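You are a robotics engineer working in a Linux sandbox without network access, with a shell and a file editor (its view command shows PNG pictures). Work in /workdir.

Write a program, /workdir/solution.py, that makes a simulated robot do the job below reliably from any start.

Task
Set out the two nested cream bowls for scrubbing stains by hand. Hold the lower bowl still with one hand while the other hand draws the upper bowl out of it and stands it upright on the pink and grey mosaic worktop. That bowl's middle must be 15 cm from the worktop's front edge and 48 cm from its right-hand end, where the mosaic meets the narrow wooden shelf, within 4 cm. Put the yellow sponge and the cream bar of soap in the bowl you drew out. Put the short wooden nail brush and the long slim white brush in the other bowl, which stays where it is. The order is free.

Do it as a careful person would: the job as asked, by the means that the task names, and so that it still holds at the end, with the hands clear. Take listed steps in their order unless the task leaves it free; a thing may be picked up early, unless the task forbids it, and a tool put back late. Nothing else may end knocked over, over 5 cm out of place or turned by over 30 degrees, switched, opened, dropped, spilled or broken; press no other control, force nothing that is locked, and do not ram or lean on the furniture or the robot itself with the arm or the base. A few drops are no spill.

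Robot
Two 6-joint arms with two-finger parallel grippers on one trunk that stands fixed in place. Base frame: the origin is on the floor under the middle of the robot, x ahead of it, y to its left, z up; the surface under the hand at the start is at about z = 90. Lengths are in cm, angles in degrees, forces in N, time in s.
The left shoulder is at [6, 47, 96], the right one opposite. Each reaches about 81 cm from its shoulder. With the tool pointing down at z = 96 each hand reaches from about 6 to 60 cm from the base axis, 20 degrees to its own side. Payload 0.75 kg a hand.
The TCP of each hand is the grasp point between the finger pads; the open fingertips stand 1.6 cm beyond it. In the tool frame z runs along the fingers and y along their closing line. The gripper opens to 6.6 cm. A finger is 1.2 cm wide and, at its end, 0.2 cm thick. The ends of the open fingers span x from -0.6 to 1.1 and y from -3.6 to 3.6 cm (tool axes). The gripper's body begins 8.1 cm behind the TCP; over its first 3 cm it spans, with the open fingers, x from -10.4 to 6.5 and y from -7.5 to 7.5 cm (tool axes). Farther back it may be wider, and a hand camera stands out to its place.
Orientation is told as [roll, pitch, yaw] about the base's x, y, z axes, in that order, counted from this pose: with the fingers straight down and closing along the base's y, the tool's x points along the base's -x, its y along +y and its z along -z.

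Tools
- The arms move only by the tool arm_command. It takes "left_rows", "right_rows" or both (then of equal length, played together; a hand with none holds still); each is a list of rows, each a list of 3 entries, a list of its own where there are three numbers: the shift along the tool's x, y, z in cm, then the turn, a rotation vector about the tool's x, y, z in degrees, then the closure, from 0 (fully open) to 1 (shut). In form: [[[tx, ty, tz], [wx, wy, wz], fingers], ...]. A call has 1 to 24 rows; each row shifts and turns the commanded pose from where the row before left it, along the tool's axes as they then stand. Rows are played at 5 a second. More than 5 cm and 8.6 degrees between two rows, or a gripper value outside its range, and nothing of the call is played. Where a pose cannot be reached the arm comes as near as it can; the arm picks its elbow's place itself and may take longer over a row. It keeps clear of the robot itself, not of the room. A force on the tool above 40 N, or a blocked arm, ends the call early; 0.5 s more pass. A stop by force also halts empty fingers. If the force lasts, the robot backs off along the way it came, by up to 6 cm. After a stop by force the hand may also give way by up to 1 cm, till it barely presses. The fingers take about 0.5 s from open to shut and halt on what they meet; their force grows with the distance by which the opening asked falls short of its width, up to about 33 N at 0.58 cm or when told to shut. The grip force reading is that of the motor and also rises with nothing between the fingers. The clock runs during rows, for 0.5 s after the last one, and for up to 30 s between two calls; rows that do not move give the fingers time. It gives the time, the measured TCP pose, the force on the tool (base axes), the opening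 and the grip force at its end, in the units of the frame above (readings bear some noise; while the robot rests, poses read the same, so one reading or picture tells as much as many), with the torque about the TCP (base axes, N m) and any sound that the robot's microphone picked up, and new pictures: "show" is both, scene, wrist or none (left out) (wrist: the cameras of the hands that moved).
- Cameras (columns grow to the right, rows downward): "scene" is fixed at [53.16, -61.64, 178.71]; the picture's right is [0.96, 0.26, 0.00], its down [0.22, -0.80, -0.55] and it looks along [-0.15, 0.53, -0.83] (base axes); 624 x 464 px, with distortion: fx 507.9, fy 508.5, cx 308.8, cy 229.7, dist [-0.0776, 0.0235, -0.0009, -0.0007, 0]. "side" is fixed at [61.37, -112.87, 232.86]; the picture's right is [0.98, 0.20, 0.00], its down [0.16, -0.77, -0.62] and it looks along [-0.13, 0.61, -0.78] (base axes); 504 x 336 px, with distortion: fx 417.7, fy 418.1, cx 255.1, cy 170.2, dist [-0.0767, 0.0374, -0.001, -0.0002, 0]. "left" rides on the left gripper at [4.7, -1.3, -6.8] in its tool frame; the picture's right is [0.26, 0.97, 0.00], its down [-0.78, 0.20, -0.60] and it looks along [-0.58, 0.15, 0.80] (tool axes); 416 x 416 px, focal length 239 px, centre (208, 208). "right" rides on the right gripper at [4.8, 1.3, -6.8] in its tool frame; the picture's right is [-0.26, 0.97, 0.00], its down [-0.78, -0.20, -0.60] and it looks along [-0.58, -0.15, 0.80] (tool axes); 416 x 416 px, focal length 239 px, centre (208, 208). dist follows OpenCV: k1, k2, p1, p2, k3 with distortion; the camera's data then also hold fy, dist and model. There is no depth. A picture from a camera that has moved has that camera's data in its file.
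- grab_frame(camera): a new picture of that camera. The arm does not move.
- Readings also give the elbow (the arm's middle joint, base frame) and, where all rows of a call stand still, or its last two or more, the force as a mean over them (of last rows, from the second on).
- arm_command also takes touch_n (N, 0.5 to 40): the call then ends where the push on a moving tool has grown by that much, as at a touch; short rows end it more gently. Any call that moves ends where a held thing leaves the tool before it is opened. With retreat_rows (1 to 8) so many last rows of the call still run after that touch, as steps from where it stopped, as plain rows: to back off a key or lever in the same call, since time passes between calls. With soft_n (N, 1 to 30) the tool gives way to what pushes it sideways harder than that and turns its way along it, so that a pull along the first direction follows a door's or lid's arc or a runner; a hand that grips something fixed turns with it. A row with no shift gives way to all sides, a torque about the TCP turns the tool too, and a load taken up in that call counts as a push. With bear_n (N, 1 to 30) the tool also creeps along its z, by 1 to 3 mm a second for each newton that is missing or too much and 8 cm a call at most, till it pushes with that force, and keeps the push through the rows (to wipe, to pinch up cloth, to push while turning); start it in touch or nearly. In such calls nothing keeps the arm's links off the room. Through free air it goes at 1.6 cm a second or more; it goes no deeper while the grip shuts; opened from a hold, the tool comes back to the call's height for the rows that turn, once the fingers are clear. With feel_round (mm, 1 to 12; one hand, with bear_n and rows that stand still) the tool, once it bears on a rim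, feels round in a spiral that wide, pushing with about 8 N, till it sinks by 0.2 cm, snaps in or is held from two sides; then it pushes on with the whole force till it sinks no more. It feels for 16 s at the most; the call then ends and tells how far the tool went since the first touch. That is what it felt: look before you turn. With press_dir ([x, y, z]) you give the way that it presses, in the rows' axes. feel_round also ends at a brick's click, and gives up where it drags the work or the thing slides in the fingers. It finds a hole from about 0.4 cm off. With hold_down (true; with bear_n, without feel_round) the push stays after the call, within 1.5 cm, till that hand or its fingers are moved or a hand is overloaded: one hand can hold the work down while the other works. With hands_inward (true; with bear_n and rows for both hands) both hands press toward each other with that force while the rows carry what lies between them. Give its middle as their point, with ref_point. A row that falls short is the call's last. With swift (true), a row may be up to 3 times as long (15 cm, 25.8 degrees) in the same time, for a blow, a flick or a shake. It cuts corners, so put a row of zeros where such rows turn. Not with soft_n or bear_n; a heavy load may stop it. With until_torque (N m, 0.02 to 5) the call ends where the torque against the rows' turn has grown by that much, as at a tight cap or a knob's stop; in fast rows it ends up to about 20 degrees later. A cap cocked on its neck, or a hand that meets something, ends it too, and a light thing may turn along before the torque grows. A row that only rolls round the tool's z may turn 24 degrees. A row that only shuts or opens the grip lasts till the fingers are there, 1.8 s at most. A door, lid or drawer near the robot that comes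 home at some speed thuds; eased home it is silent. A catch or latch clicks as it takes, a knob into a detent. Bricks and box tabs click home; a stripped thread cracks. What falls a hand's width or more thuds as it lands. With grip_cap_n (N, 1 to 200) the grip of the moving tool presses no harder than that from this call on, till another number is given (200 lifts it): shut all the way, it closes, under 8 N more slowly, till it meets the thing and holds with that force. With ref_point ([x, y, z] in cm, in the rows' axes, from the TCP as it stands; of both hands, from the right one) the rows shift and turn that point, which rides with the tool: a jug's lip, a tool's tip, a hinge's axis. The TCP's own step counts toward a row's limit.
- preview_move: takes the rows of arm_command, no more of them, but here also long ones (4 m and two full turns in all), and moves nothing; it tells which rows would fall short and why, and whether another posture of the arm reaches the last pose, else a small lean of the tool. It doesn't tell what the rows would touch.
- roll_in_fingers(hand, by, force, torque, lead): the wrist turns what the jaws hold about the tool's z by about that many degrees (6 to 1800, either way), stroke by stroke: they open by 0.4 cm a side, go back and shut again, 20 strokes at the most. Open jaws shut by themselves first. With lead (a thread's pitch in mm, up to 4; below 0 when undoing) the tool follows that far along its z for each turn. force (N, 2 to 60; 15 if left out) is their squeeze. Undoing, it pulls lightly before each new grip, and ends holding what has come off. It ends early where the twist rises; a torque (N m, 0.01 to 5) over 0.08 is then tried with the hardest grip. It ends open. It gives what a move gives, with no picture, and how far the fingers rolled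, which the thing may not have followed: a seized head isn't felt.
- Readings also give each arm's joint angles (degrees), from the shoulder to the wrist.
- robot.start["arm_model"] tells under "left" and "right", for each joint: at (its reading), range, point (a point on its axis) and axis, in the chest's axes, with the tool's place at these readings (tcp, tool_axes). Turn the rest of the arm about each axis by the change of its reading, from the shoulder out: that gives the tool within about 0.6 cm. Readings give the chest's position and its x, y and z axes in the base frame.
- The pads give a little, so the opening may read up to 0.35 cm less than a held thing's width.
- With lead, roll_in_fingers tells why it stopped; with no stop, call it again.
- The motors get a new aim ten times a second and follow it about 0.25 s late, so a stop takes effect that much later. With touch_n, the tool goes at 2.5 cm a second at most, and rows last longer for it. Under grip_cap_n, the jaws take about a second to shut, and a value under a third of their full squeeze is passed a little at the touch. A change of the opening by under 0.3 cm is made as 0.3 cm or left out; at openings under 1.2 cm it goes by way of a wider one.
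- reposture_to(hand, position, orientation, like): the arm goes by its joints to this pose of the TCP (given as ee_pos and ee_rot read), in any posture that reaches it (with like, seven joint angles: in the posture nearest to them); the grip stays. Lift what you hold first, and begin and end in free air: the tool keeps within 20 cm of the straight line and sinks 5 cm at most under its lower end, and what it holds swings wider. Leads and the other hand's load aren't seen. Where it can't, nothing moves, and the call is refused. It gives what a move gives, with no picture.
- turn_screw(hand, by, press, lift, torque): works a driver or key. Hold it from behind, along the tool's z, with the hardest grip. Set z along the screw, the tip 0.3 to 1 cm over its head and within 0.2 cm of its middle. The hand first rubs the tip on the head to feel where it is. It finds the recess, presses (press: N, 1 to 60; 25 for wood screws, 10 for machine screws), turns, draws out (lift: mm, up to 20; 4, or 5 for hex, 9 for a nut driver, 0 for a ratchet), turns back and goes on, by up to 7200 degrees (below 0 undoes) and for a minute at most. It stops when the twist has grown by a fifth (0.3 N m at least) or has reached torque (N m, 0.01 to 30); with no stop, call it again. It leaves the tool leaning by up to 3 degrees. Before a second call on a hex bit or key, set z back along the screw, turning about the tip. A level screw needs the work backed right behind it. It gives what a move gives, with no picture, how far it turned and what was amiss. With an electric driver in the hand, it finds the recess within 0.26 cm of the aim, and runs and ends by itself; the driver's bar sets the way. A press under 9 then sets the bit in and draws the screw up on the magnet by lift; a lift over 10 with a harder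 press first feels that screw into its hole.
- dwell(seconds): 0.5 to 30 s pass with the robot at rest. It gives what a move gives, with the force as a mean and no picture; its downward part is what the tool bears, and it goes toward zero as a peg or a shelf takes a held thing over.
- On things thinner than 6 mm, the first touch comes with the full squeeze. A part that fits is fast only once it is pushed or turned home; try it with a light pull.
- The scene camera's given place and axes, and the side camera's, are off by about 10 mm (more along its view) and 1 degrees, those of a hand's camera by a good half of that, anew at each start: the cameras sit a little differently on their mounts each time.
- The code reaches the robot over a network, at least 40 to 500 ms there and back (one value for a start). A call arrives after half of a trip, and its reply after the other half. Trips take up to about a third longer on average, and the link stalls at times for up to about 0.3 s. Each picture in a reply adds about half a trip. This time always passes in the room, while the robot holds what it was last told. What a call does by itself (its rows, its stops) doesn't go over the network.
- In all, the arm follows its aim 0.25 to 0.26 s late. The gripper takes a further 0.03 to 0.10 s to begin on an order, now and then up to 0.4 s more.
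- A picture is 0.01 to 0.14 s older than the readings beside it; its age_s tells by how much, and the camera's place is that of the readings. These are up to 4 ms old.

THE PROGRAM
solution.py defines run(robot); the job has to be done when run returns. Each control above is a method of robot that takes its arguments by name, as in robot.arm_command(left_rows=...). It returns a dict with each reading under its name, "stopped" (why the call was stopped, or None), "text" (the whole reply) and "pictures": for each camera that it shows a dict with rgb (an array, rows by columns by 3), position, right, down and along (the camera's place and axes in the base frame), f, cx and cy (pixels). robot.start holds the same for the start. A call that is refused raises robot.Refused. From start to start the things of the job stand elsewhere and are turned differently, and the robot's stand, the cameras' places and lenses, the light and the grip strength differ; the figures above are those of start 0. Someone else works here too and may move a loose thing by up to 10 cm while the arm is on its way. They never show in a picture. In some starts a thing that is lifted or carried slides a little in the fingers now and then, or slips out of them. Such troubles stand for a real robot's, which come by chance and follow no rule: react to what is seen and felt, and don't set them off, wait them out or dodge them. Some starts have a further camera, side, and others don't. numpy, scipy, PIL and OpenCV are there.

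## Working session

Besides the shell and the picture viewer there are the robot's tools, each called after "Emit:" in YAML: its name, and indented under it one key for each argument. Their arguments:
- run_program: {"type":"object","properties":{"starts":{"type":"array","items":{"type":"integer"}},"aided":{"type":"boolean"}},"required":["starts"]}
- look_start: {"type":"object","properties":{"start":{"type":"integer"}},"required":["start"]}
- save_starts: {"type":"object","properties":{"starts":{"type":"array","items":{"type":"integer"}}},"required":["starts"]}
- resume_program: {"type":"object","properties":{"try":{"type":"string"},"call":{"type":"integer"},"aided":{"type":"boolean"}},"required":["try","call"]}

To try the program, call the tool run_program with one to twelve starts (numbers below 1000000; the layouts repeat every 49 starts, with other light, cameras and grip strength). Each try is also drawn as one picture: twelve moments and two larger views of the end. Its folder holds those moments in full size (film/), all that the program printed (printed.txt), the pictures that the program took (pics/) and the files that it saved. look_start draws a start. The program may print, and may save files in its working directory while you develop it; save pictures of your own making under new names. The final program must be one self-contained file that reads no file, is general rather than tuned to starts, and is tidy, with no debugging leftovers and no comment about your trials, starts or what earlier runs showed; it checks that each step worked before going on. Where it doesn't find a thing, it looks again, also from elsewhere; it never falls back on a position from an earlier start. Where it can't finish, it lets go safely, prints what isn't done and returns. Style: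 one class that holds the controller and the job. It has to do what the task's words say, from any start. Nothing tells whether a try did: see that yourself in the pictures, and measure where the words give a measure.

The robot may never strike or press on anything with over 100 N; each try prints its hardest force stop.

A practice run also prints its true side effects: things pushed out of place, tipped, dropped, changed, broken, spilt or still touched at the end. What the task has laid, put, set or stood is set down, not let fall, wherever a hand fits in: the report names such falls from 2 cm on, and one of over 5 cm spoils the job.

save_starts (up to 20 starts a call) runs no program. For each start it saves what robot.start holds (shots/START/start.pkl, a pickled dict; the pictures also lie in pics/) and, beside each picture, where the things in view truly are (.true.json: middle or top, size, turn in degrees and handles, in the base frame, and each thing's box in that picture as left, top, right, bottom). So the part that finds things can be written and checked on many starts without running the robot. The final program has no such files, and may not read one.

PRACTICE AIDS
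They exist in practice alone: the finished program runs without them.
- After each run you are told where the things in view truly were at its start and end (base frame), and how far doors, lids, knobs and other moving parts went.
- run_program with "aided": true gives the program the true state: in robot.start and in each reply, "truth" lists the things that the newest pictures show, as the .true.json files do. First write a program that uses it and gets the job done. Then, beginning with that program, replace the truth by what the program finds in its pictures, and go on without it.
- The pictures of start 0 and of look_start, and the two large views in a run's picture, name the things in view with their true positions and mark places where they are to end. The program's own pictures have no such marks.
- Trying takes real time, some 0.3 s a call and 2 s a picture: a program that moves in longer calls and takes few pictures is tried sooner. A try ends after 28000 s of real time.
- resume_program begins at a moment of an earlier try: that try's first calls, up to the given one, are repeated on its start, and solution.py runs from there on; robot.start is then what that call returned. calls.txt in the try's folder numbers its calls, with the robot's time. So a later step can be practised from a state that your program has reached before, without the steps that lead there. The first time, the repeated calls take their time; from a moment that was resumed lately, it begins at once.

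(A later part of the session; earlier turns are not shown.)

View /workdir/v/s1.png

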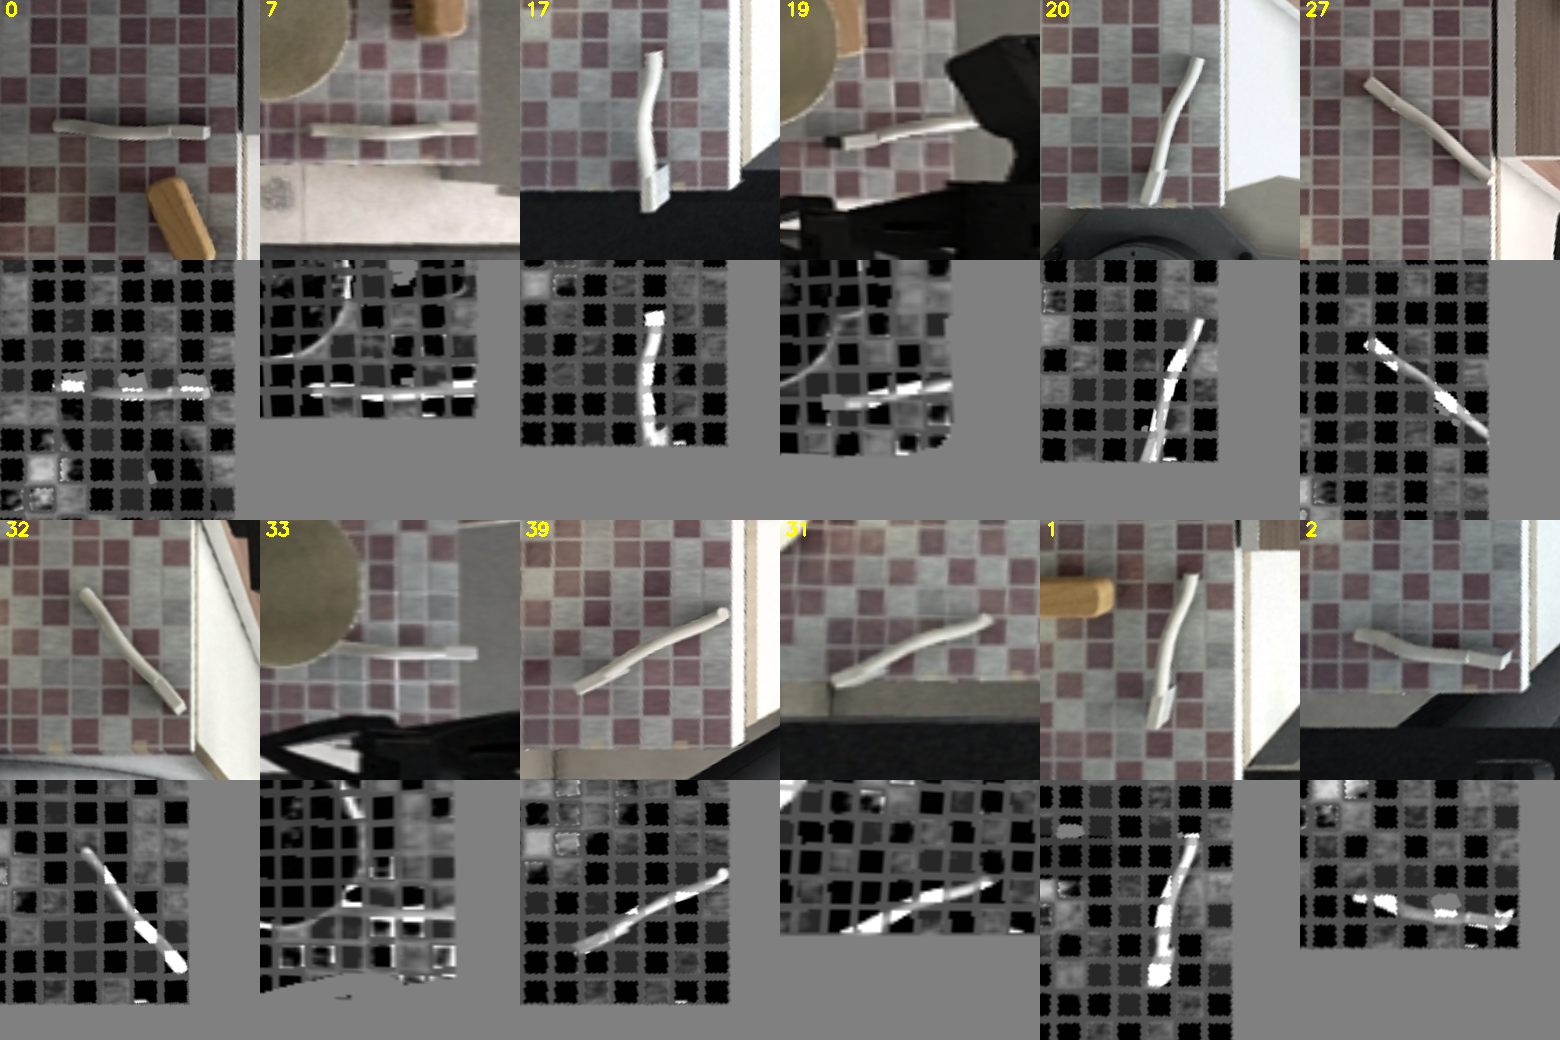

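```bash
cd /workdir && ls . src data runs && wc -l src/* && cat src/a_mosaic.py
```

```text
.:
base_exp.py
bundle.py
crops.py
data
det1.py
dl.py
feat1.py
fing.pkl
fing.py
fing2.py
fing3.py
fing4.py
fing5.py
fing6.py
fric.py
geo.py
grid.py
kin.pkl
kin1.py
kin2.py
lattice.py
map.pkl
mkmap.py
mkshots.py
mont.py
pics
prof.py
replay.py
runs
shape1.py
shots
show1.py
solution.py
src
start0
stat1.py
summ.py
summ2.py
t1.py
t2.py
v

data:
008_start0.pkl
010_start0.pkl
011_start0.pkl
shots.pkl

runs:
002_start1
004_start0
005_start1
005_start4
005_start9
006_start0
007_start0
008_start0
009_start0
009_start1
009_start2
009_start3
009_start4
009_start5
010_start0
011_start0

src:
a_mosaic.py
b_fingers.py
c1_colour.py
d_control.py
x_dev.py
x_exp1.py
x_exp2.py
x_exp3.py
x_exp4.py
x_exp5.py
x_exp6.py
  285 src/a_mosaic.py
   67 src/b_fingers.py
  255 src/c1_colour.py
  227 src/d_control.py
   14 src/x_dev.py
   29 src/x_exp1.py
   42 src/x_exp2.py
   52 src/x_exp3.py
   26 src/x_exp4.py
   53 src/x_exp5.py
   34 src/x_exp6.py
 1084 total
import cv2
import numpy as np
from scipy.ndimage import map_coordinates
from scipy.optimize import least_squares
from scipy.spatial.transform import Rotation

# The mosaic as seen from the robot: '#' is a pink tile, '.' a grey one.
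TILES = """
.##..#.###.##.##.#.#..#
.##.#.#..##.#.#.##.#..#
.##.#.#.######...##.###
..#.#.#.##.#..#.#.#.##.
.###.#####.#...######.#
###..##.###.##..#.##.#.
#.#..##.#.#.#.###.#.###
###.#.####.#..#.##.#.#.
.##.#.##.##.#.#.##.####
#.##.##.###.###.#.##.##
#..##?????#.#.##.#.#.#.
##.#.?????.#.#..##.#.##
.#.#.##..#.##.#..#.#.#.
.#..#####.????.###.##.#
##.##..#...???.#.##.#..
#####.#.#.????.##.#.#..
#.####.#.#.??.##.#.#.#.
#.##.###..#.###.#...##.
.#.###.##.##.#.####.#.#
###.#.##...#...###.#.##
"""
PINK = np.array([[c == '#' for c in row[::-1]] for row in TILES.split()[::-1]])
DEPTH, FRONT_WIDTH, BACK_WIDTH = 60.35, 70.6, 68.37
GROUT = 0.45
MAP_SCALE, MAP_MARGIN = 4, 12
UP = np.array([0.0, 0.0, 1.0])


# ---------------------------------------------------------------- geometry

def turn(vector):
    """The rotation matrix of a rotation vector in degrees."""
    return Rotation.from_rotvec(vector, degrees=True).as_matrix()


def turn_vector(matrix):
    return Rotation.from_matrix(matrix).as_rotvec(degrees=True)


def unit(v):
    return np.asarray(v, float) / np.linalg.norm(v)


def heading(degrees):
    return np.array([np.cos(np.radians(degrees)), np.sin(np.radians(degrees)), 0.0])


def make_view(picture, place, axes):
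    """A picture with its camera's place and axes (columns: right, down, along)."""
    rgb = np.asarray(picture['rgb'], np.float32)
    return {'rgb': rgb, 'log': np.log(rgb + 6), 'p': place, 'R': axes,
            'f': np.array([picture['f'], picture.get('fy', picture['f'])]),
            'c': np.array([picture['cx'], picture['cy']]),
            'dist': np.array(picture.get('dist', np.zeros(5)), float)}


def project(view, points):
    d = (np.asarray(points, float) - view['p']) @ view['R']
    xy = np.clip(d[..., :2] / np.maximum(d[..., 2:], 1e-3), -1.5, 1.5)
    if view['dist'].any():
        k1, k2, p1, p2, k3 = view['dist']
        x, y = xy[..., 0], xy[..., 1]
        r = x * x + y * y
        g = 1 + r * (k1 + r * (k2 + r * k3))
        xy = np.stack([x * g + 2 * p1 * x * y + p2 * (r + 2 * x * x),
                       y * g + p1 * (r + 2 * y * y) + 2 * p2 * x * y], -1)
    return xy * view['f'] + view['c']


def rays(view, pixels):
    """Directions through the pixels, in the camera's axes."""
    xy = (np.asarray(pixels, float).reshape(-1, 2) - view['c']) / view['f']
    if view['dist'].any():
        xy = cv2.undistortPoints(xy[:, None], np.eye(3), view['dist'])[:, 0]
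    return np.column_stack([xy, np.ones(len(xy))])


def on_plane(view, directions, z=0.0):
    d = directions @ view['R'].T
    return view['p'] + d * ((z - view['p'][2]) / np.minimum(d[..., 2], -1e-3))[..., None]


def nudged(view, change):
    """The view turned by change[:3] and shifted by change[3:]."""
    return {**view, 'R': turn(change[:3]) @ view['R'], 'p': view['p'] + change[3:]}


def sample(image, pixels):
    return map_coordinates(image, [pixels[..., 1], pixels[..., 0]], order=1, mode='nearest')


def in_picture(view, pixels, margin=2):
    size = np.array(view['rgb'].shape[1::-1])
    return np.all((pixels > margin) & (pixels < size - 1 - margin), -1)


def blur(image, sigma):
    return cv2.GaussianBlur(image, (0, 0), sigma)


# ---------------------------------------------------------------- the mosaic

def tile_point(row, column):
    """The worktop point at these tile counts from the front edge and the right-hand end."""
    u, v = np.broadcast_arrays(row / PINK.shape[0], column / PINK.shape[1])
    return np.stack([u * DEPTH, v * (FRONT_WIDTH + u * (BACK_WIDTH - FRONT_WIDTH)), 0 * u], -1)


def tile_counts(points):
    u = points[..., 0] / DEPTH
    v = points[..., 1] / (FRONT_WIDTH + np.clip(u, 0, 1) * (BACK_WIDTH - FRONT_WIDTH))
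    return u * PINK.shape[0], v * PINK.shape[1]


def on_mosaic(points, margin=0.0):
    x, y = points[..., 0], points[..., 1]
    width = FRONT_WIDTH + x / DEPTH * (BACK_WIDTH - FRONT_WIDTH)
    return (x > -margin) & (x < DEPTH + margin) & (y > -margin) & (y < width + margin)


def on_pink(points, inset=0.0):
    """Whether the points lie on a pink tile, at least inset (in tiles) from its grout line."""
    row, column = tile_counts(points)
    pink = PINK[np.clip(row, 0, PINK.shape[0] - 1).astype(int),
                np.clip(column, 0, PINK.shape[1] - 1).astype(int)]
    inner = np.maximum(abs(row % 1 - 0.5), abs(column % 1 - 0.5)) < 0.5 - inset
    return pink & inner & on_mosaic(points)


def ground_grid(x_range, y_range, scale):
    x, y = np.meshgrid(np.arange(*x_range, 1 / scale), np.arange(*y_range, 1 / scale), indexing='ij')
    return np.stack([x, y, 0 * x], -1)


def pink_map(sigma):
    grid = ground_grid((-MAP_MARGIN, DEPTH + MAP_MARGIN), (-MAP_MARGIN, FRONT_WIDTH + MAP_MARGIN), MAP_SCALE)
    return blur(on_pink(grid, 0.05).astype(np.float32), sigma * MAP_SCALE)


def pink_borders():
    """Points on the sides of the pink tiles, with the direction into the tile."""
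    row, column = np.nonzero(PINK)
    points, inward = [], []
    for dr, dc in ((-1, 0), (1, 0), (0, -1), (0, 1)):
        for along in (-0.2, 0.2):
            r, c = row + 0.5 + dr / 2 + along * dc, column + 0.5 + dc / 2 + along * dr
            keep = (r > 0) & (r < PINK.shape[0]) & (c > 0) & (c < PINK.shape[1])
            direction = np.tile([-dr, -dc, 0.0], (keep.sum(), 1))
            points.append(tile_point(r[keep], c[keep]) + direction * GROUT / 2)
            inward.append(direction)
    return np.vstack(points), np.vstack(inward)


PINK_MAPS = {sigma: pink_map(sigma) for sigma in (1.0, 0.5)}
BORDERS, INWARD = pink_borders()


def redness(view):
    return view['log'][..., 0] - view['log'][..., 1]


def find_worktop(view, height):
    """Where the mosaic's front right corner lies in a base-frame view: (place, axes, match)."""
    pattern = PINK_MAPS[0.5][::2, ::2]
    pattern = (pattern - blur(pattern, 6))[2 * MAP_MARGIN:-2 * MAP_MARGIN, 2 * MAP_MARGIN:-2 * MAP_MARGIN]
    grid = ground_grid((-10, 130), (-85, 85), MAP_SCALE / 2)
    red, best = blur(redness(view), 1), None
    for yaw in np.arange(-15, 15.1, 1.5):
        axes = turn(UP * yaw)
        pixels = project(view, grid @ axes.T + UP * height)
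        top = sample(red, pixels)
        top = np.clip(top - blur(top, 6), -0.15, 0.15) * in_picture(view, pixels)
        match = cv2.matchTemplate(top.astype(np.float32), pattern, cv2.TM_CCORR)
        at = np.unravel_index(match.argmax(), match.shape)
        if best is None or match[at] > best[2]:
            best = axes @ grid[at] + UP * height, axes, match[at]
    return best[:2]


def match_pattern(view, hidden, spread):
    """Turn and shift a view, by about spread degrees at most, till the tile pattern fits."""
    height, width = hidden.shape
    pixels = np.mgrid[3:width - 3:5, 3:height - 3:5].reshape(2, -1).T
    directions = rays(view, pixels)
    ground = on_plane(view, directions)
    colour = blur(view['log'], 1.2)[pixels[:, 1], pixels[:, 0]]
    steep = view['p'][2] / np.linalg.norm(ground - view['p'], axis=1)
    keep = on_mosaic(ground, -0.5) & (steep > 0.35) & ~hidden[pixels[:, 1], pixels[:, 0]]
    if keep.sum() < 150:
        return view, 0.0
    yellow = colour[:, 1] - colour[:, 2]
    keep &= (yellow < np.percentile(yellow[keep], 30) + 0.12)
    keep &= colour[:, 0] > np.percentile(colour[keep, 0], 80) - 1.1
    chosen = np.flatnonzero(keep)
    chosen = chosen[np.linspace(0, len(chosen) - 1, min(len(chosen), 1500)).astype(int)]
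    directions, red = directions[chosen], (colour[:, 0] - colour[:, 1])[chosen]
    red = np.clip(red, *np.percentile(red, [15, 85]))
    red = (red - red.mean()) / (red.std() + 1e-6)

    def expected(change, sigma):
        at = (on_plane(nudged(view, change), directions)[:, :2] + MAP_MARGIN) * MAP_SCALE
        value = sample(PINK_MAPS[sigma], at[:, ::-1])
        return (value - value.mean()) / (value.std() + 1e-6)

    def settle(change, sigma):
        weight = np.repeat([2 / spread, 1.0], 3)
        return least_squares(lambda c: np.r_[expected(c + change, sigma) - red, (c + change) * weight],
                             np.zeros(6), jac=lambda c: numeric_jacobian(
                                 lambda k: np.r_[expected(k + change, sigma) - red, (k + change) * weight], c, 0.05),
                             max_nfev=12).x + change

    tilts = np.arange(-spread, spread + 0.1, 1.5)
    guesses = [np.array([a, b, c, 0, 0, 0]) for a in tilts for b in tilts for c in tilts[1::2]]
    guesses.sort(key=lambda g: -expected(g, 1.0) @ red)
    seeds = [np.zeros(6)]
    for guess in guesses:
        if len(seeds) < 4 and all(abs(guess - s)[:2].max() > 2 for s in seeds[1:]):
            seeds.append(guess)
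    fits = [settle(settle(seed, 1.0), 0.5) for seed in seeds]
    scores = [expected(fit, 0.5) @ red / len(red) for fit in fits]
    return nudged(view, fits[int(np.argmax(scores))]), max(scores)


def numeric_jacobian(function, x, step):
    middle = function(x)
    return np.column_stack([(function(x + step * e) - middle) / step for e in np.eye(len(x))])


def peak_offset(profiles):
    """For each row: the place of its maximum, between samples and counted from the middle, and its value."""
    n = profiles.shape[1]
    k = np.clip(profiles.argmax(1), 1, n - 2)
    left, middle, right = (profiles[np.arange(len(k)), k + i] for i in (-1, 0, 1))
    fine = 0.5 * (left - right) / np.minimum(left - 2 * middle + right, -1e-9)
    return k + np.clip(fine, -1, 1) - (n - 1) / 2, middle


def match_borders(view, hidden, reach):
    """Refine a view on the sides of the pink tiles. Returns it and the number of sides that agree."""
    pixels = project(view, BORDERS)
    along = np.cross(INWARD, UP)
    tangent = project(view, BORDERS + 0.1 * along) - pixels
    normal = tangent[:, ::-1] * [1, -1] / (np.linalg.norm(tangent, axis=1, keepdims=True) + 1e-9)
    gain = np.sum((project(view, BORDERS + 0.1 * INWARD) - pixels) * normal, 1) / 0.1
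    keep = in_picture(view, pixels, 6) & (abs(gain) > 1.6) & (sample(hidden.astype(np.float32), pixels) == 0)
    if keep.sum() < 20:
        return view, 0
    points, inward, along, normal, gain = (a[keep] for a in (BORDERS, INWARD, along, normal, gain))
    steps = np.linspace(-reach - 0.2, reach + 0.2, int(2 * reach / 0.05) + 9)
    strip = (points[:, None, None] + steps[None, :, None, None] * inward[:, None, None]
             + np.linspace(-0.4, 0.4, 5)[None, None, :, None] * along[:, None, None])
    profile = sample(blur(view['log'][..., 1], 0.6), project(view, strip)).mean(2)
    offset, drop = peak_offset(profile[:, :-6] - profile[:, 6:])
    good = (drop > 0.06) & (drop < 1.1) & (abs(offset) * 0.05 < reach)
    if good.sum() < 20:
        return view, 0
    seen = project(view, points + inward * offset[:, None] * (steps[1] - steps[0]))
    points, normal, gain, seen = points[good], normal[good], gain[good], seen[good]
    scale = np.sign(gain) / np.hypot(0.25, 0.03 * gain)

    def misfit(x):
        gap = np.sum((project(nudged(view, x[:6]), points) - seen) * normal, 1)
        return (gap + x[6] * gain) * scale + x[7]

    fit = least_squares(misfit, np.zeros(8), loss='cauchy', f_scale=reach * 3)
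    return nudged(view, fit.x[:6]), int(np.sum(abs(fit.fun) < 1.5))


def register(view, hidden, spread):
    """The view with its camera's true pose over the worktop, or None if the mosaic isn't recognised."""
    view, score = match_pattern(view, hidden, spread)
    if score < 0.5:
        return None
    for reach in (0.6, 0.3):
        view, agreeing = match_borders(view, hidden, reach)
    view['quality'] = (round(float(score), 2), agreeing)
    return view if agreeing >= 50 else None
```

```bash
cd /workdir && cat src/b_fingers.py src/c1_colour.py
```

```text
# ---------------------------------------------------------------- the fingers

# Poses of a hand are those of the point between its fingertips, which lies here in the tool frame.
TIP = np.array([0.37, 0.0, 1.55])
# A finger's outline from that point (y from its pad): the corners of its end, then one on each long side.
FINGER = np.array([[0.5, 0.02, 0.045], [-0.5, -0.015, -0.045], [1.0, 1.24, -2.6], [-1.44, 0.25, -2.6]])


def finger_outline(width):
    """Points along the outline of both fingers, each with a second point farther along the same edge."""
    points, ahead = [], []
    for side in (-1, 1):
        near, far, back, inner = (FINGER + [0, width / 2, 0]) * [1, side, 1]
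        for a, b, shares in ((back, near, np.linspace(0, 0.75, 12)), (near, far, np.linspace(0.15, 0.85, 6)),
                             (far, inner, np.linspace(0.08, 1, 14))):
            points.append(a + shares[:, None] * (b - a))
            ahead.append(points[-1] + side * 0.01 * (b - a))
    return np.vstack(points), np.vstack(ahead)


def fit_mount(views, width):
    """A hand camera's true place on its gripper, from views in the hand's frame, and the share of the
    fingers' outline that agrees."""
    given = views[0]
    image = np.mean([v['log'][..., 0] for v in views], 0)
    points, ahead = finger_outline(width)

    def outline(view, shift=0.0):
        pixels = project(view, points - shift)
        tangent = project(view, ahead - shift) - pixels
        return pixels, tangent[..., ::-1] * [-1, 1] / np.linalg.norm(tangent, axis=-1, keepdims=True)

    def refine(change):
        for reach in (5, 3, 2, 2):
            pixels, outward = outline(nudged(given, change))
            steps = np.arange(-reach - 1, reach + 1.1, 0.5)
            profile = sample(sharp, pixels[:, None] + steps[:, None] * outward[:, None])
            offset, rise = peak_offset(profile[:, 4:] - profile[:, :-4])
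            good = (rise > 0.08) & in_picture(given, pixels, 5)
            seen = pixels + outward * offset[:, None] * 0.5
            fit = least_squares(lambda x: np.r_[np.sum((project(nudged(given, x), points) - seen) * outward, 1)[good],
                                                x[:3] * reach / 2], change, loss='soft_l1', f_scale=0.5)
            change = fit.x
        return nudged(given, change), np.sum(abs(fit.fun[:-3]) < 0.8) / len(points)

    span = np.arange(-2.1, 2.11, 0.15)
    shifts = np.stack(np.meshgrid(span, span[2:-2], span), -1).reshape(-1, 1, 3)
    pixels, outward = outline(given, shifts)
    sharp, soft = blur(image, 0.8), blur(image, 1.5)
    rise = sample(soft, pixels + 3 * outward) - sample(soft, pixels - 3 * outward)
    score = np.mean(np.clip(rise, -0.3, 0.3) * in_picture(given, pixels), 1)
    return max((refine(np.r_[0, 0, 0, shifts[k, 0]]) for k in np.argsort(-score)[:6]), key=lambda fit: fit[1])


def finger_mask(mount, width):
    """Where the fingers and their holders stand in a hand camera's picture."""
    mask = np.zeros(mount['rgb'].shape[:2], np.uint8)
    near, far, back, inner = FINGER
    finger = [near, far, near + 1.9 * (back - near), far + 3.0 * (inner - far), (1.5, 0.5, -5.0), (-2.5, 3.5, -6.5)]
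    holder = [(1.4, 1.4, -3.8), (1.4, 2.4, -3.8), (2.0, 0.5, -5.2), (2.0, 3.5, -5.2), (0.5, 0.5, -7), (0.5, 4.0, -7)]
    for side in (-1, 1):
        for corners in (finger, holder):
            pixels = project(mount, (np.array(corners) + [0, width / 2, 0]) * [1, side, 1])
            cv2.fillConvexPoly(mask, cv2.convexHull(pixels.round().astype(np.int32)), 1)
    return cv2.dilate(mask, np.ones((7, 7), np.uint8)) > 0


# ---------------------------------------------------------------- the things' shapes

def rounded_block(length, width, low, high, corner, chamfer):
    """The corner points of a block along x."""
    angles = np.radians((np.arange(4)[:, None] * 90 + [0, 30, 60, 90]).ravel())
    middles = np.repeat([[1, 1], [-1, 1], [-1, -1], [1, -1]], 4, 0) * [length / 2 - corner, width / 2 - corner]
    ring = np.column_stack([np.cos(angles), np.sin(angles)])
    return np.vstack([np.column_stack([middles + ring * (corner - inset), np.full(16, z)]) for z, inset in
                      ((low, chamfer), (low + chamfer, 0), (high - chamfer, 0), (high, chamfer))])


def circle(radius, z, count=48):
    angles = np.linspace(0, 2 * np.pi, count, endpoint=False)
    return np.column_stack([radius * np.cos(angles), radius * np.sin(angles), np.full(count, z)])


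RIM_RADIUS, RIM_HEIGHT, WALL, NEST = 7.45, 6.8, 0.35, 2.5
# A bowl's outside as radius and height.
PROFILE = np.array([[3.3, 0], [3.66, 0.5], [4.16, 1], [4.84, 1.5], [5.37, 2], [5.87, 2.5], [6.24, 3], [6.54, 3.5],
                    [6.79, 4], [6.98, 4.5], [7.16, 5], [7.3, 5.5], [7.4, 6.1], [RIM_RADIUS, RIM_HEIGHT - 0.05]])
BOWL = np.vstack([circle(*ring) for ring in PROFILE])
# The middle line of the white brush's handle; its head lies toward x.
HANDLE = np.array([[-7.8, -0.1, 0.6], [-5.3, -0.2, 1.0], [-3, -0.33, 1.65], [-1, -0.36, 1.76], [1, -0.29, 1.65], [4, -0.05, 1.4]])
HANDLE_RINGS = HANDLE[:, None] + circle(1, 0, 12)[:, [2, 0, 1]] * [0, 0.62, 0.52]

# Each thing as it lies on the worktop: the convex parts that show its colour.
SHAPES = {
    'bowl': [BOWL],
    'stack': [BOWL, BOWL + UP * NEST],
    'sponge': [rounded_block(8.7, 5.8, 0, 2.8, 0.4, 0.25)],
    'soap': [rounded_block(7.4, 4.6, 0, 2.0, 0.9, 0.45)],
    'nail brush': [rounded_block(9.5, 3.6, 1.4, 3.4, 1.0, 0.35)],
    'white brush': [rounded_block(3.8, 1.3, 0.1, 2.0, 0.1, 0.05) + [5.9, 0, 0]]
                   + [HANDLE_RINGS[k:k + 2].reshape(-1, 3) for k in range(len(HANDLE) - 1)],
}


def parts_at(kind, place, axes):
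    return [part @ axes.T + place for part in SHAPES[kind]]


def silhouette(view, parts, grow=0):
    mask = np.zeros(view['rgb'].shape[:2], np.uint8)
    for part in parts:
        part = part[(part - view['p']) @ view['R'][:, 2] > 0.5]
        if len(part) > 2:
            cv2.fillConvexPoly(mask, cv2.convexHull((8 * project(view, part)).astype(np.int32)), 1, shift=3)
    return cv2.dilate(mask, np.ones((2 * grow + 1, 2 * grow + 1), np.uint8)) > 0


def outline(view, parts):
    """Points on the silhouette of convex parts: their places, their outward directions in the picture, their parts."""
    hulls, points, normals, owners = [], [], [], []
    for owner, part in enumerate(parts):
        part = part[(part - view['p']) @ view['R'][:, 2] > 0.5]
        pixels = project(view, part).astype(np.float32)
        order = cv2.convexHull(pixels, returnPoints=False)[:, 0] if len(part) > 2 else []
        hulls.append(pixels[order])
        for a, b in zip(order, np.roll(order, -1)):
            length = min(np.linalg.norm(pixels[b] - pixels[a]) / 3, np.linalg.norm(part[b] - part[a]) / 0.25)
            count = int(length + 0.7)
            for share in (np.arange(count) + 0.5) / max(count, 1):
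                points.append(part[a] + share * (part[b] - part[a]))
                normals.append(unit((pixels[b] - pixels[a])[::-1] * [1, -1]))
                owners.append(owner)
    points, normals, owners = np.reshape(points, (-1, 3)), np.reshape(normals, (-1, 2)), np.array(owners, int)
    pixels = project(view, points)
    keep = in_picture(view, pixels, 4)
    for other, hull in enumerate(hulls):
        for k in np.flatnonzero(keep & (owners != other) & (len(hull) > 2)):
            keep[k] = cv2.pointPolygonTest(hull, (pixels[k] + normals[k]).tolist(), False) < 0
    return points[keep], normals[keep], owners[keep]


# ---------------------------------------------------------------- finding the things

def chroma(log):
    """Yellowness, redness and brightness of logarithmic colours."""
    red, green, blue = np.moveaxis(log, -1, 0)
    return np.stack([(red + green) / 2 - blue, red - green, green], -1)


def add_colours(view):
    """Give a registered view its colours relative to the grey tiles nearby, and what lies under each pixel."""
    height, width = view['hidden'].shape
    ground = on_plane(view, rays(view, np.mgrid[:height, :width].reshape(2, -1).T[:, ::-1])).reshape(height, width, 3)
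    colour = chroma(blur(view['log'], 0.7))
    row, column = tile_counts(ground)
    inset = 0.5 - np.maximum(abs(row % 1 - 0.5), abs(column % 1 - 0.5))
    mosaic = on_mosaic(ground, -0.2) & (np.linalg.norm(ground - view['p'], axis=-1) < 4.5 * view['p'][2])
    chosen = np.flatnonzero(mosaic & ~view['hidden'] & (inset > 0.22))
    chosen = chosen[np.linspace(0, len(chosen) - 1, 900).astype(int)]
    points, tiles = ground.reshape(-1, 3)[chosen], colour.reshape(-1, 3)[chosen]
    pink = on_pink(points)
    plain = tiles[:, 2] > np.percentile(tiles[:, 2], 85) - 1.3
    plain &= tiles[:, 0] < np.percentile(tiles[plain, 0], 15) + 0.13
    to_pink = np.array([0.04, 0.19, -0.45])
    if min((plain & pink).sum(), (plain & ~pink).sum()) > 30:
        to_pink = np.median(tiles[plain & pink], 0) - np.median(tiles[plain & ~pink], 0)
    grey = tiles - pink[:, None] * to_pink
    usual = np.median(grey[plain], 0)
    trust = plain / (1 + np.sum(((grey - usual) / [0.07, 0.07, 0.5]) ** 2, 1)) ** 2
    coarse = np.clip(ground[6::12, 6::12, None, :2], 0, [DEPTH, FRONT_WIDTH])
    weight = trust * np.exp(-np.sum((coarse - points[:, :2]) ** 2, -1) / 80)
    field = (weight @ grey + usual) / (weight.sum(-1, keepdims=True) + 1)
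    colour = colour - cv2.resize(field.astype(np.float32), (width, height))
    view.update(colour=colour, mosaic=mosaic, grout=inset < 0.13, pink=on_pink(ground, 0.13), to_pink=to_pink,
                hidden=view['hidden'] | (cv2.dilate((colour[..., 2] < -1.05).astype(np.uint8), np.ones((3, 3))) > 0))
    return view


def ramp(value, low, high):
    return np.clip((value - low) / (high - low), 0, 1)


def likeness(view, kind):
    """How much each pixel has the thing's colour, from 0 to 1."""
    yellow, red, bright = np.moveaxis(view['colour'], -1, 0)
    cream = yellow - 0.3 * red
    if kind == 'sponge':
        return ramp(cream, 0.45, 0.75)
    if kind == 'nail brush':
        return ramp(cream, 0.1, 0.36) * ramp(red, 0.09, 0.15) * ramp(cream, 0.75, 0.6)
    if kind == 'white brush':
        pale = bright - 1.5 * red + 2 * np.clip(cream, -0.05, 0.05)
        over_pink = ramp(pale / (1.5 * view['to_pink'][1] - view['to_pink'][2]), -0.65, -0.25)
        return np.where(view['pink'], over_pink, 0.15 + 0.85 * ramp(pale, -0.05, 0.45)) * ramp(cream, 0.2, 0.13)
    return ramp(cream, 0.03, 0.17) * ramp(cream, 0.45, 0.35) * ramp(red, 0.19, 0.13)


def evidence(view, kind, covered):
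    """For each pixel: 1 speaks for the thing, -1 against it."""
    votes = 2 * likeness(view, kind) - 1
    votes = np.where(view['mosaic'], votes, np.minimum(votes, 0) * (kind != 'white brush'))
    if kind == 'white brush':
        votes = np.where(view['grout'], 0.5 * votes, votes)
    return np.where(view['hidden'] | covered, 0, votes).astype(np.float32)


def probes(kind):
    """Points inside a thing, and points around it."""
    if kind == 'white brush':
        x = np.linspace(-7.3, 7.3, 19)
        line = np.column_stack([x, np.interp(x, *HANDLE.T[:2]), np.interp(x, *HANDLE.T[::2]).round(0).clip(0.8, 1.6)])
        return line, np.vstack([line[::2] + [0, 1.7, 0], line[::2] - [0, 1.7, 0], line[[0, -1]] * [1.25, 1, 1]])
    if kind in ('bowl', 'stack'):
        top = RIM_HEIGHT + NEST * (kind == 'stack')
        inside = np.vstack([circle(6.8, top - 0.3, 16), circle(3.5, top - 0.3, 8), circle(5.8, 3, 8), circle(3.2, 0.8, 6)])
        return inside, circle(9.2, top - 0.3, 16)
    low, high = SHAPES[kind][0].min(0), SHAPES[kind][0].max(0)
    box = np.stack(np.meshgrid(np.linspace(-1, 1, 5), [-1, 0, 1], [0]), -1).reshape(-1, 3)
    rim = box[abs(box).max(1) == 1]
    return box * (high - 0.6) + UP * (low + high) / 2, rim * (high + 1.5) + UP * (low + high) / 2


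def search(views, kind, covers, near=None, reach=0.0, height=0.0):
    """The best place and yaw for a thing that stands at this height, with a score of 1 for a clear view of it.
    covers holds the parts of other things; near and reach limit the search."""
    scale, pad = 2.5, 25
    low, high = np.array([0.0, 0.0]), np.array([DEPTH - 8, FRONT_WIDTH + 1])
    if near is not None:
        low, high = near[:2] - reach, near[:2] + reach
    grid = ground_grid(*np.transpose([low - pad / scale, high + pad / scale]), scale)
    inside, around = probes(kind)
    layers = {z: np.zeros(grid.shape[:2], np.float32) for z in inside[:, 2]}
    seen = np.zeros(grid.shape[:2], np.float32)
    for view in views:
        votes = evidence(view, kind, silhouette(view, covers, 2))
        for z in layers:
            points = grid + UP * (z + height)
            pixels = project(view, points)
            visible = in_picture(view, pixels) & ((points - view['p']) @ view['R'][:, 2] > 1)
            layers[z] += blur(sample(votes, pixels) * visible, 0.5)
            seen += blur(1.0 * (sample(abs(votes), pixels) * visible > 0), 3) / len(layers)
    rows, columns = np.array(grid.shape[:2]) - 2 * pad

    def mean_at(points, axes):
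        shifts = (points @ axes.T * scale).round().astype(int) + pad
        return sum(layers[z][i:i + rows, j:j + columns] for (i, j, _), z in zip(shifts, points[:, 2])) / len(points)

    best = (-1.0, None, 0.0)
    for yaw in {'bowl': [0], 'stack': [0], 'white brush': range(0, 360, 4)}.get(kind, range(0, 180, 6)):
        axes = turn(UP * yaw)
        within, without = mean_at(inside, axes), mean_at(around, axes)
        score = (within + np.minimum(within, -without)) / 2
        score = score / np.sqrt(np.maximum(seen[pad:pad + rows, pad:pad + columns], 1))
        i, j = np.unravel_index(score.argmax(), score.shape)
        if score[i, j] > best[0]:
            best = float(score[i, j]), grid[i + pad, j + pad] + UP * height, yaw
    return best


def edges(view, kind, parts, covered, reach):
    """Where the picture shows the parts' outline, at most reach cm from where it is expected.
    Returns the outline's points, directions and parts, the pixels seen, and how many points were in view."""
    points, normals, owners = outline(view, parts)
    pixels = project(view, points)
    gain = view['f'][0] / np.median((np.vstack(parts) - view['p']) @ view['R'][:, 2]).clip(5)
    half = int(2 * max(reach * gain, 1.5)) + 3
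    strip = pixels[:, None] + np.arange(-half, half + 1)[:, None] * 0.5 * normals[:, None]
    blocked = view['hidden'] | covered
    if kind == 'white brush':
        profile = np.stack([sample(view['colour'][..., k], strip) for k in range(3)], -1) @ [2, -1.5, 1]
        step, least = abs(profile[:, :-6] - profile[:, 6:]), 0.07
        grout = sample((view['grout'] & view['mosaic']).astype(np.float32), strip) > 0.5
        step *= np.where(grout[:, 6:] | grout[:, 3:-3], 0.25, 1)
    else:
        profile = sample(view['colour'] @ [1, -0.3, 0], strip)
        step, least = profile[:, :-6] - profile[:, 6:], {'sponge': 0.25, 'nail brush': 0.12}.get(kind, 0.05)
    clear = sample(blocked.astype(np.float32), strip).max(1, initial=0) == 0
    offset, strength = peak_offset(step)
    good = clear & (strength > least) & (abs(offset) < half - 3.5)
    return points[good], normals[good], owners[good], (pixels + normals * offset[:, None] * 0.5)[good], clear.sum()


def fit_outline(views, kind, pose_of, start, leeway, covers=(), reaches=(0.9, 0.5, 0.25)):
    """Refine the numbers from which pose_of makes the (place, axes) of each part. leeway tells how far each may be
    off. Returns them, their uncertainties, and the share of the outline in view that agrees."""
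    numbers, leeway = np.array(start, float), np.array(leeway, float)
    covered = [silhouette(view, covers, 2) for view in views]
    for reach in reaches:
        poses = pose_of(numbers)
        parts = [part @ axes.T + place for part, (place, axes) in zip(SHAPES[kind], poses)]
        found = [edges(view, kind, parts, mask, reach) for view, mask in zip(views, covered)]
        own = []
        for points, _, owners, _, _ in found:
            places, axes = (np.array(column)[owners] for column in zip(*poses))
            own.append(np.einsum('nij,ni->nj', axes, points - places))

        def misfit(trial):
            places, axes = (np.array(column) for column in zip(*pose_of(trial)))
            gaps = []
            for view, local, (_, normals, owners, seen, _) in zip(views, own, found):
                points = np.einsum('nij,nj->ni', axes[owners], local) + places[owners]
                gain = view['f'][0] / np.linalg.norm(points - view['p'], axis=1)
                gaps.append(np.sum((project(view, points) - seen) * normals, 1) / np.hypot(0.6, 0.07 * gain))
            return np.concatenate(gaps + [(trial - start) / leeway])

        fit = least_squares(misfit, numbers, loss='cauchy', f_scale=max(1, 3 * reach), x_scale=leeway, max_nfev=15)
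        numbers = fit.x
    doubt = 3 * np.sqrt(np.diag(np.linalg.inv(fit.jac.T @ fit.jac + np.diag(0.1 / leeway ** 2))))
    return numbers, doubt, np.sum(abs(fit.fun[:-len(numbers)]) < 1.5) / max(sum(f[-1] for f in found), 12)


def fit_lying(views, kind, place, yaw, covers=()):
    """Refine the place and yaw of a thing that lies flat. Returns them, the place's uncertainty and the agreement."""
    def pose_of(numbers):
        return [(np.r_[numbers[:2], place[2]], turn(UP * numbers[2]))] * len(SHAPES[kind])

    turns = (0, 180) if kind == 'white brush' else (0,)
    fits = [fit_outline(views, kind, pose_of, [*place[:2], yaw + flip], [1, 1, 10], covers) for flip in turns]
    numbers, doubt, share = max(fits, key=lambda fit: fit[2])
    return np.r_[numbers[:2], place[2]], numbers[2], np.linalg.norm(doubt[:2]), share
```

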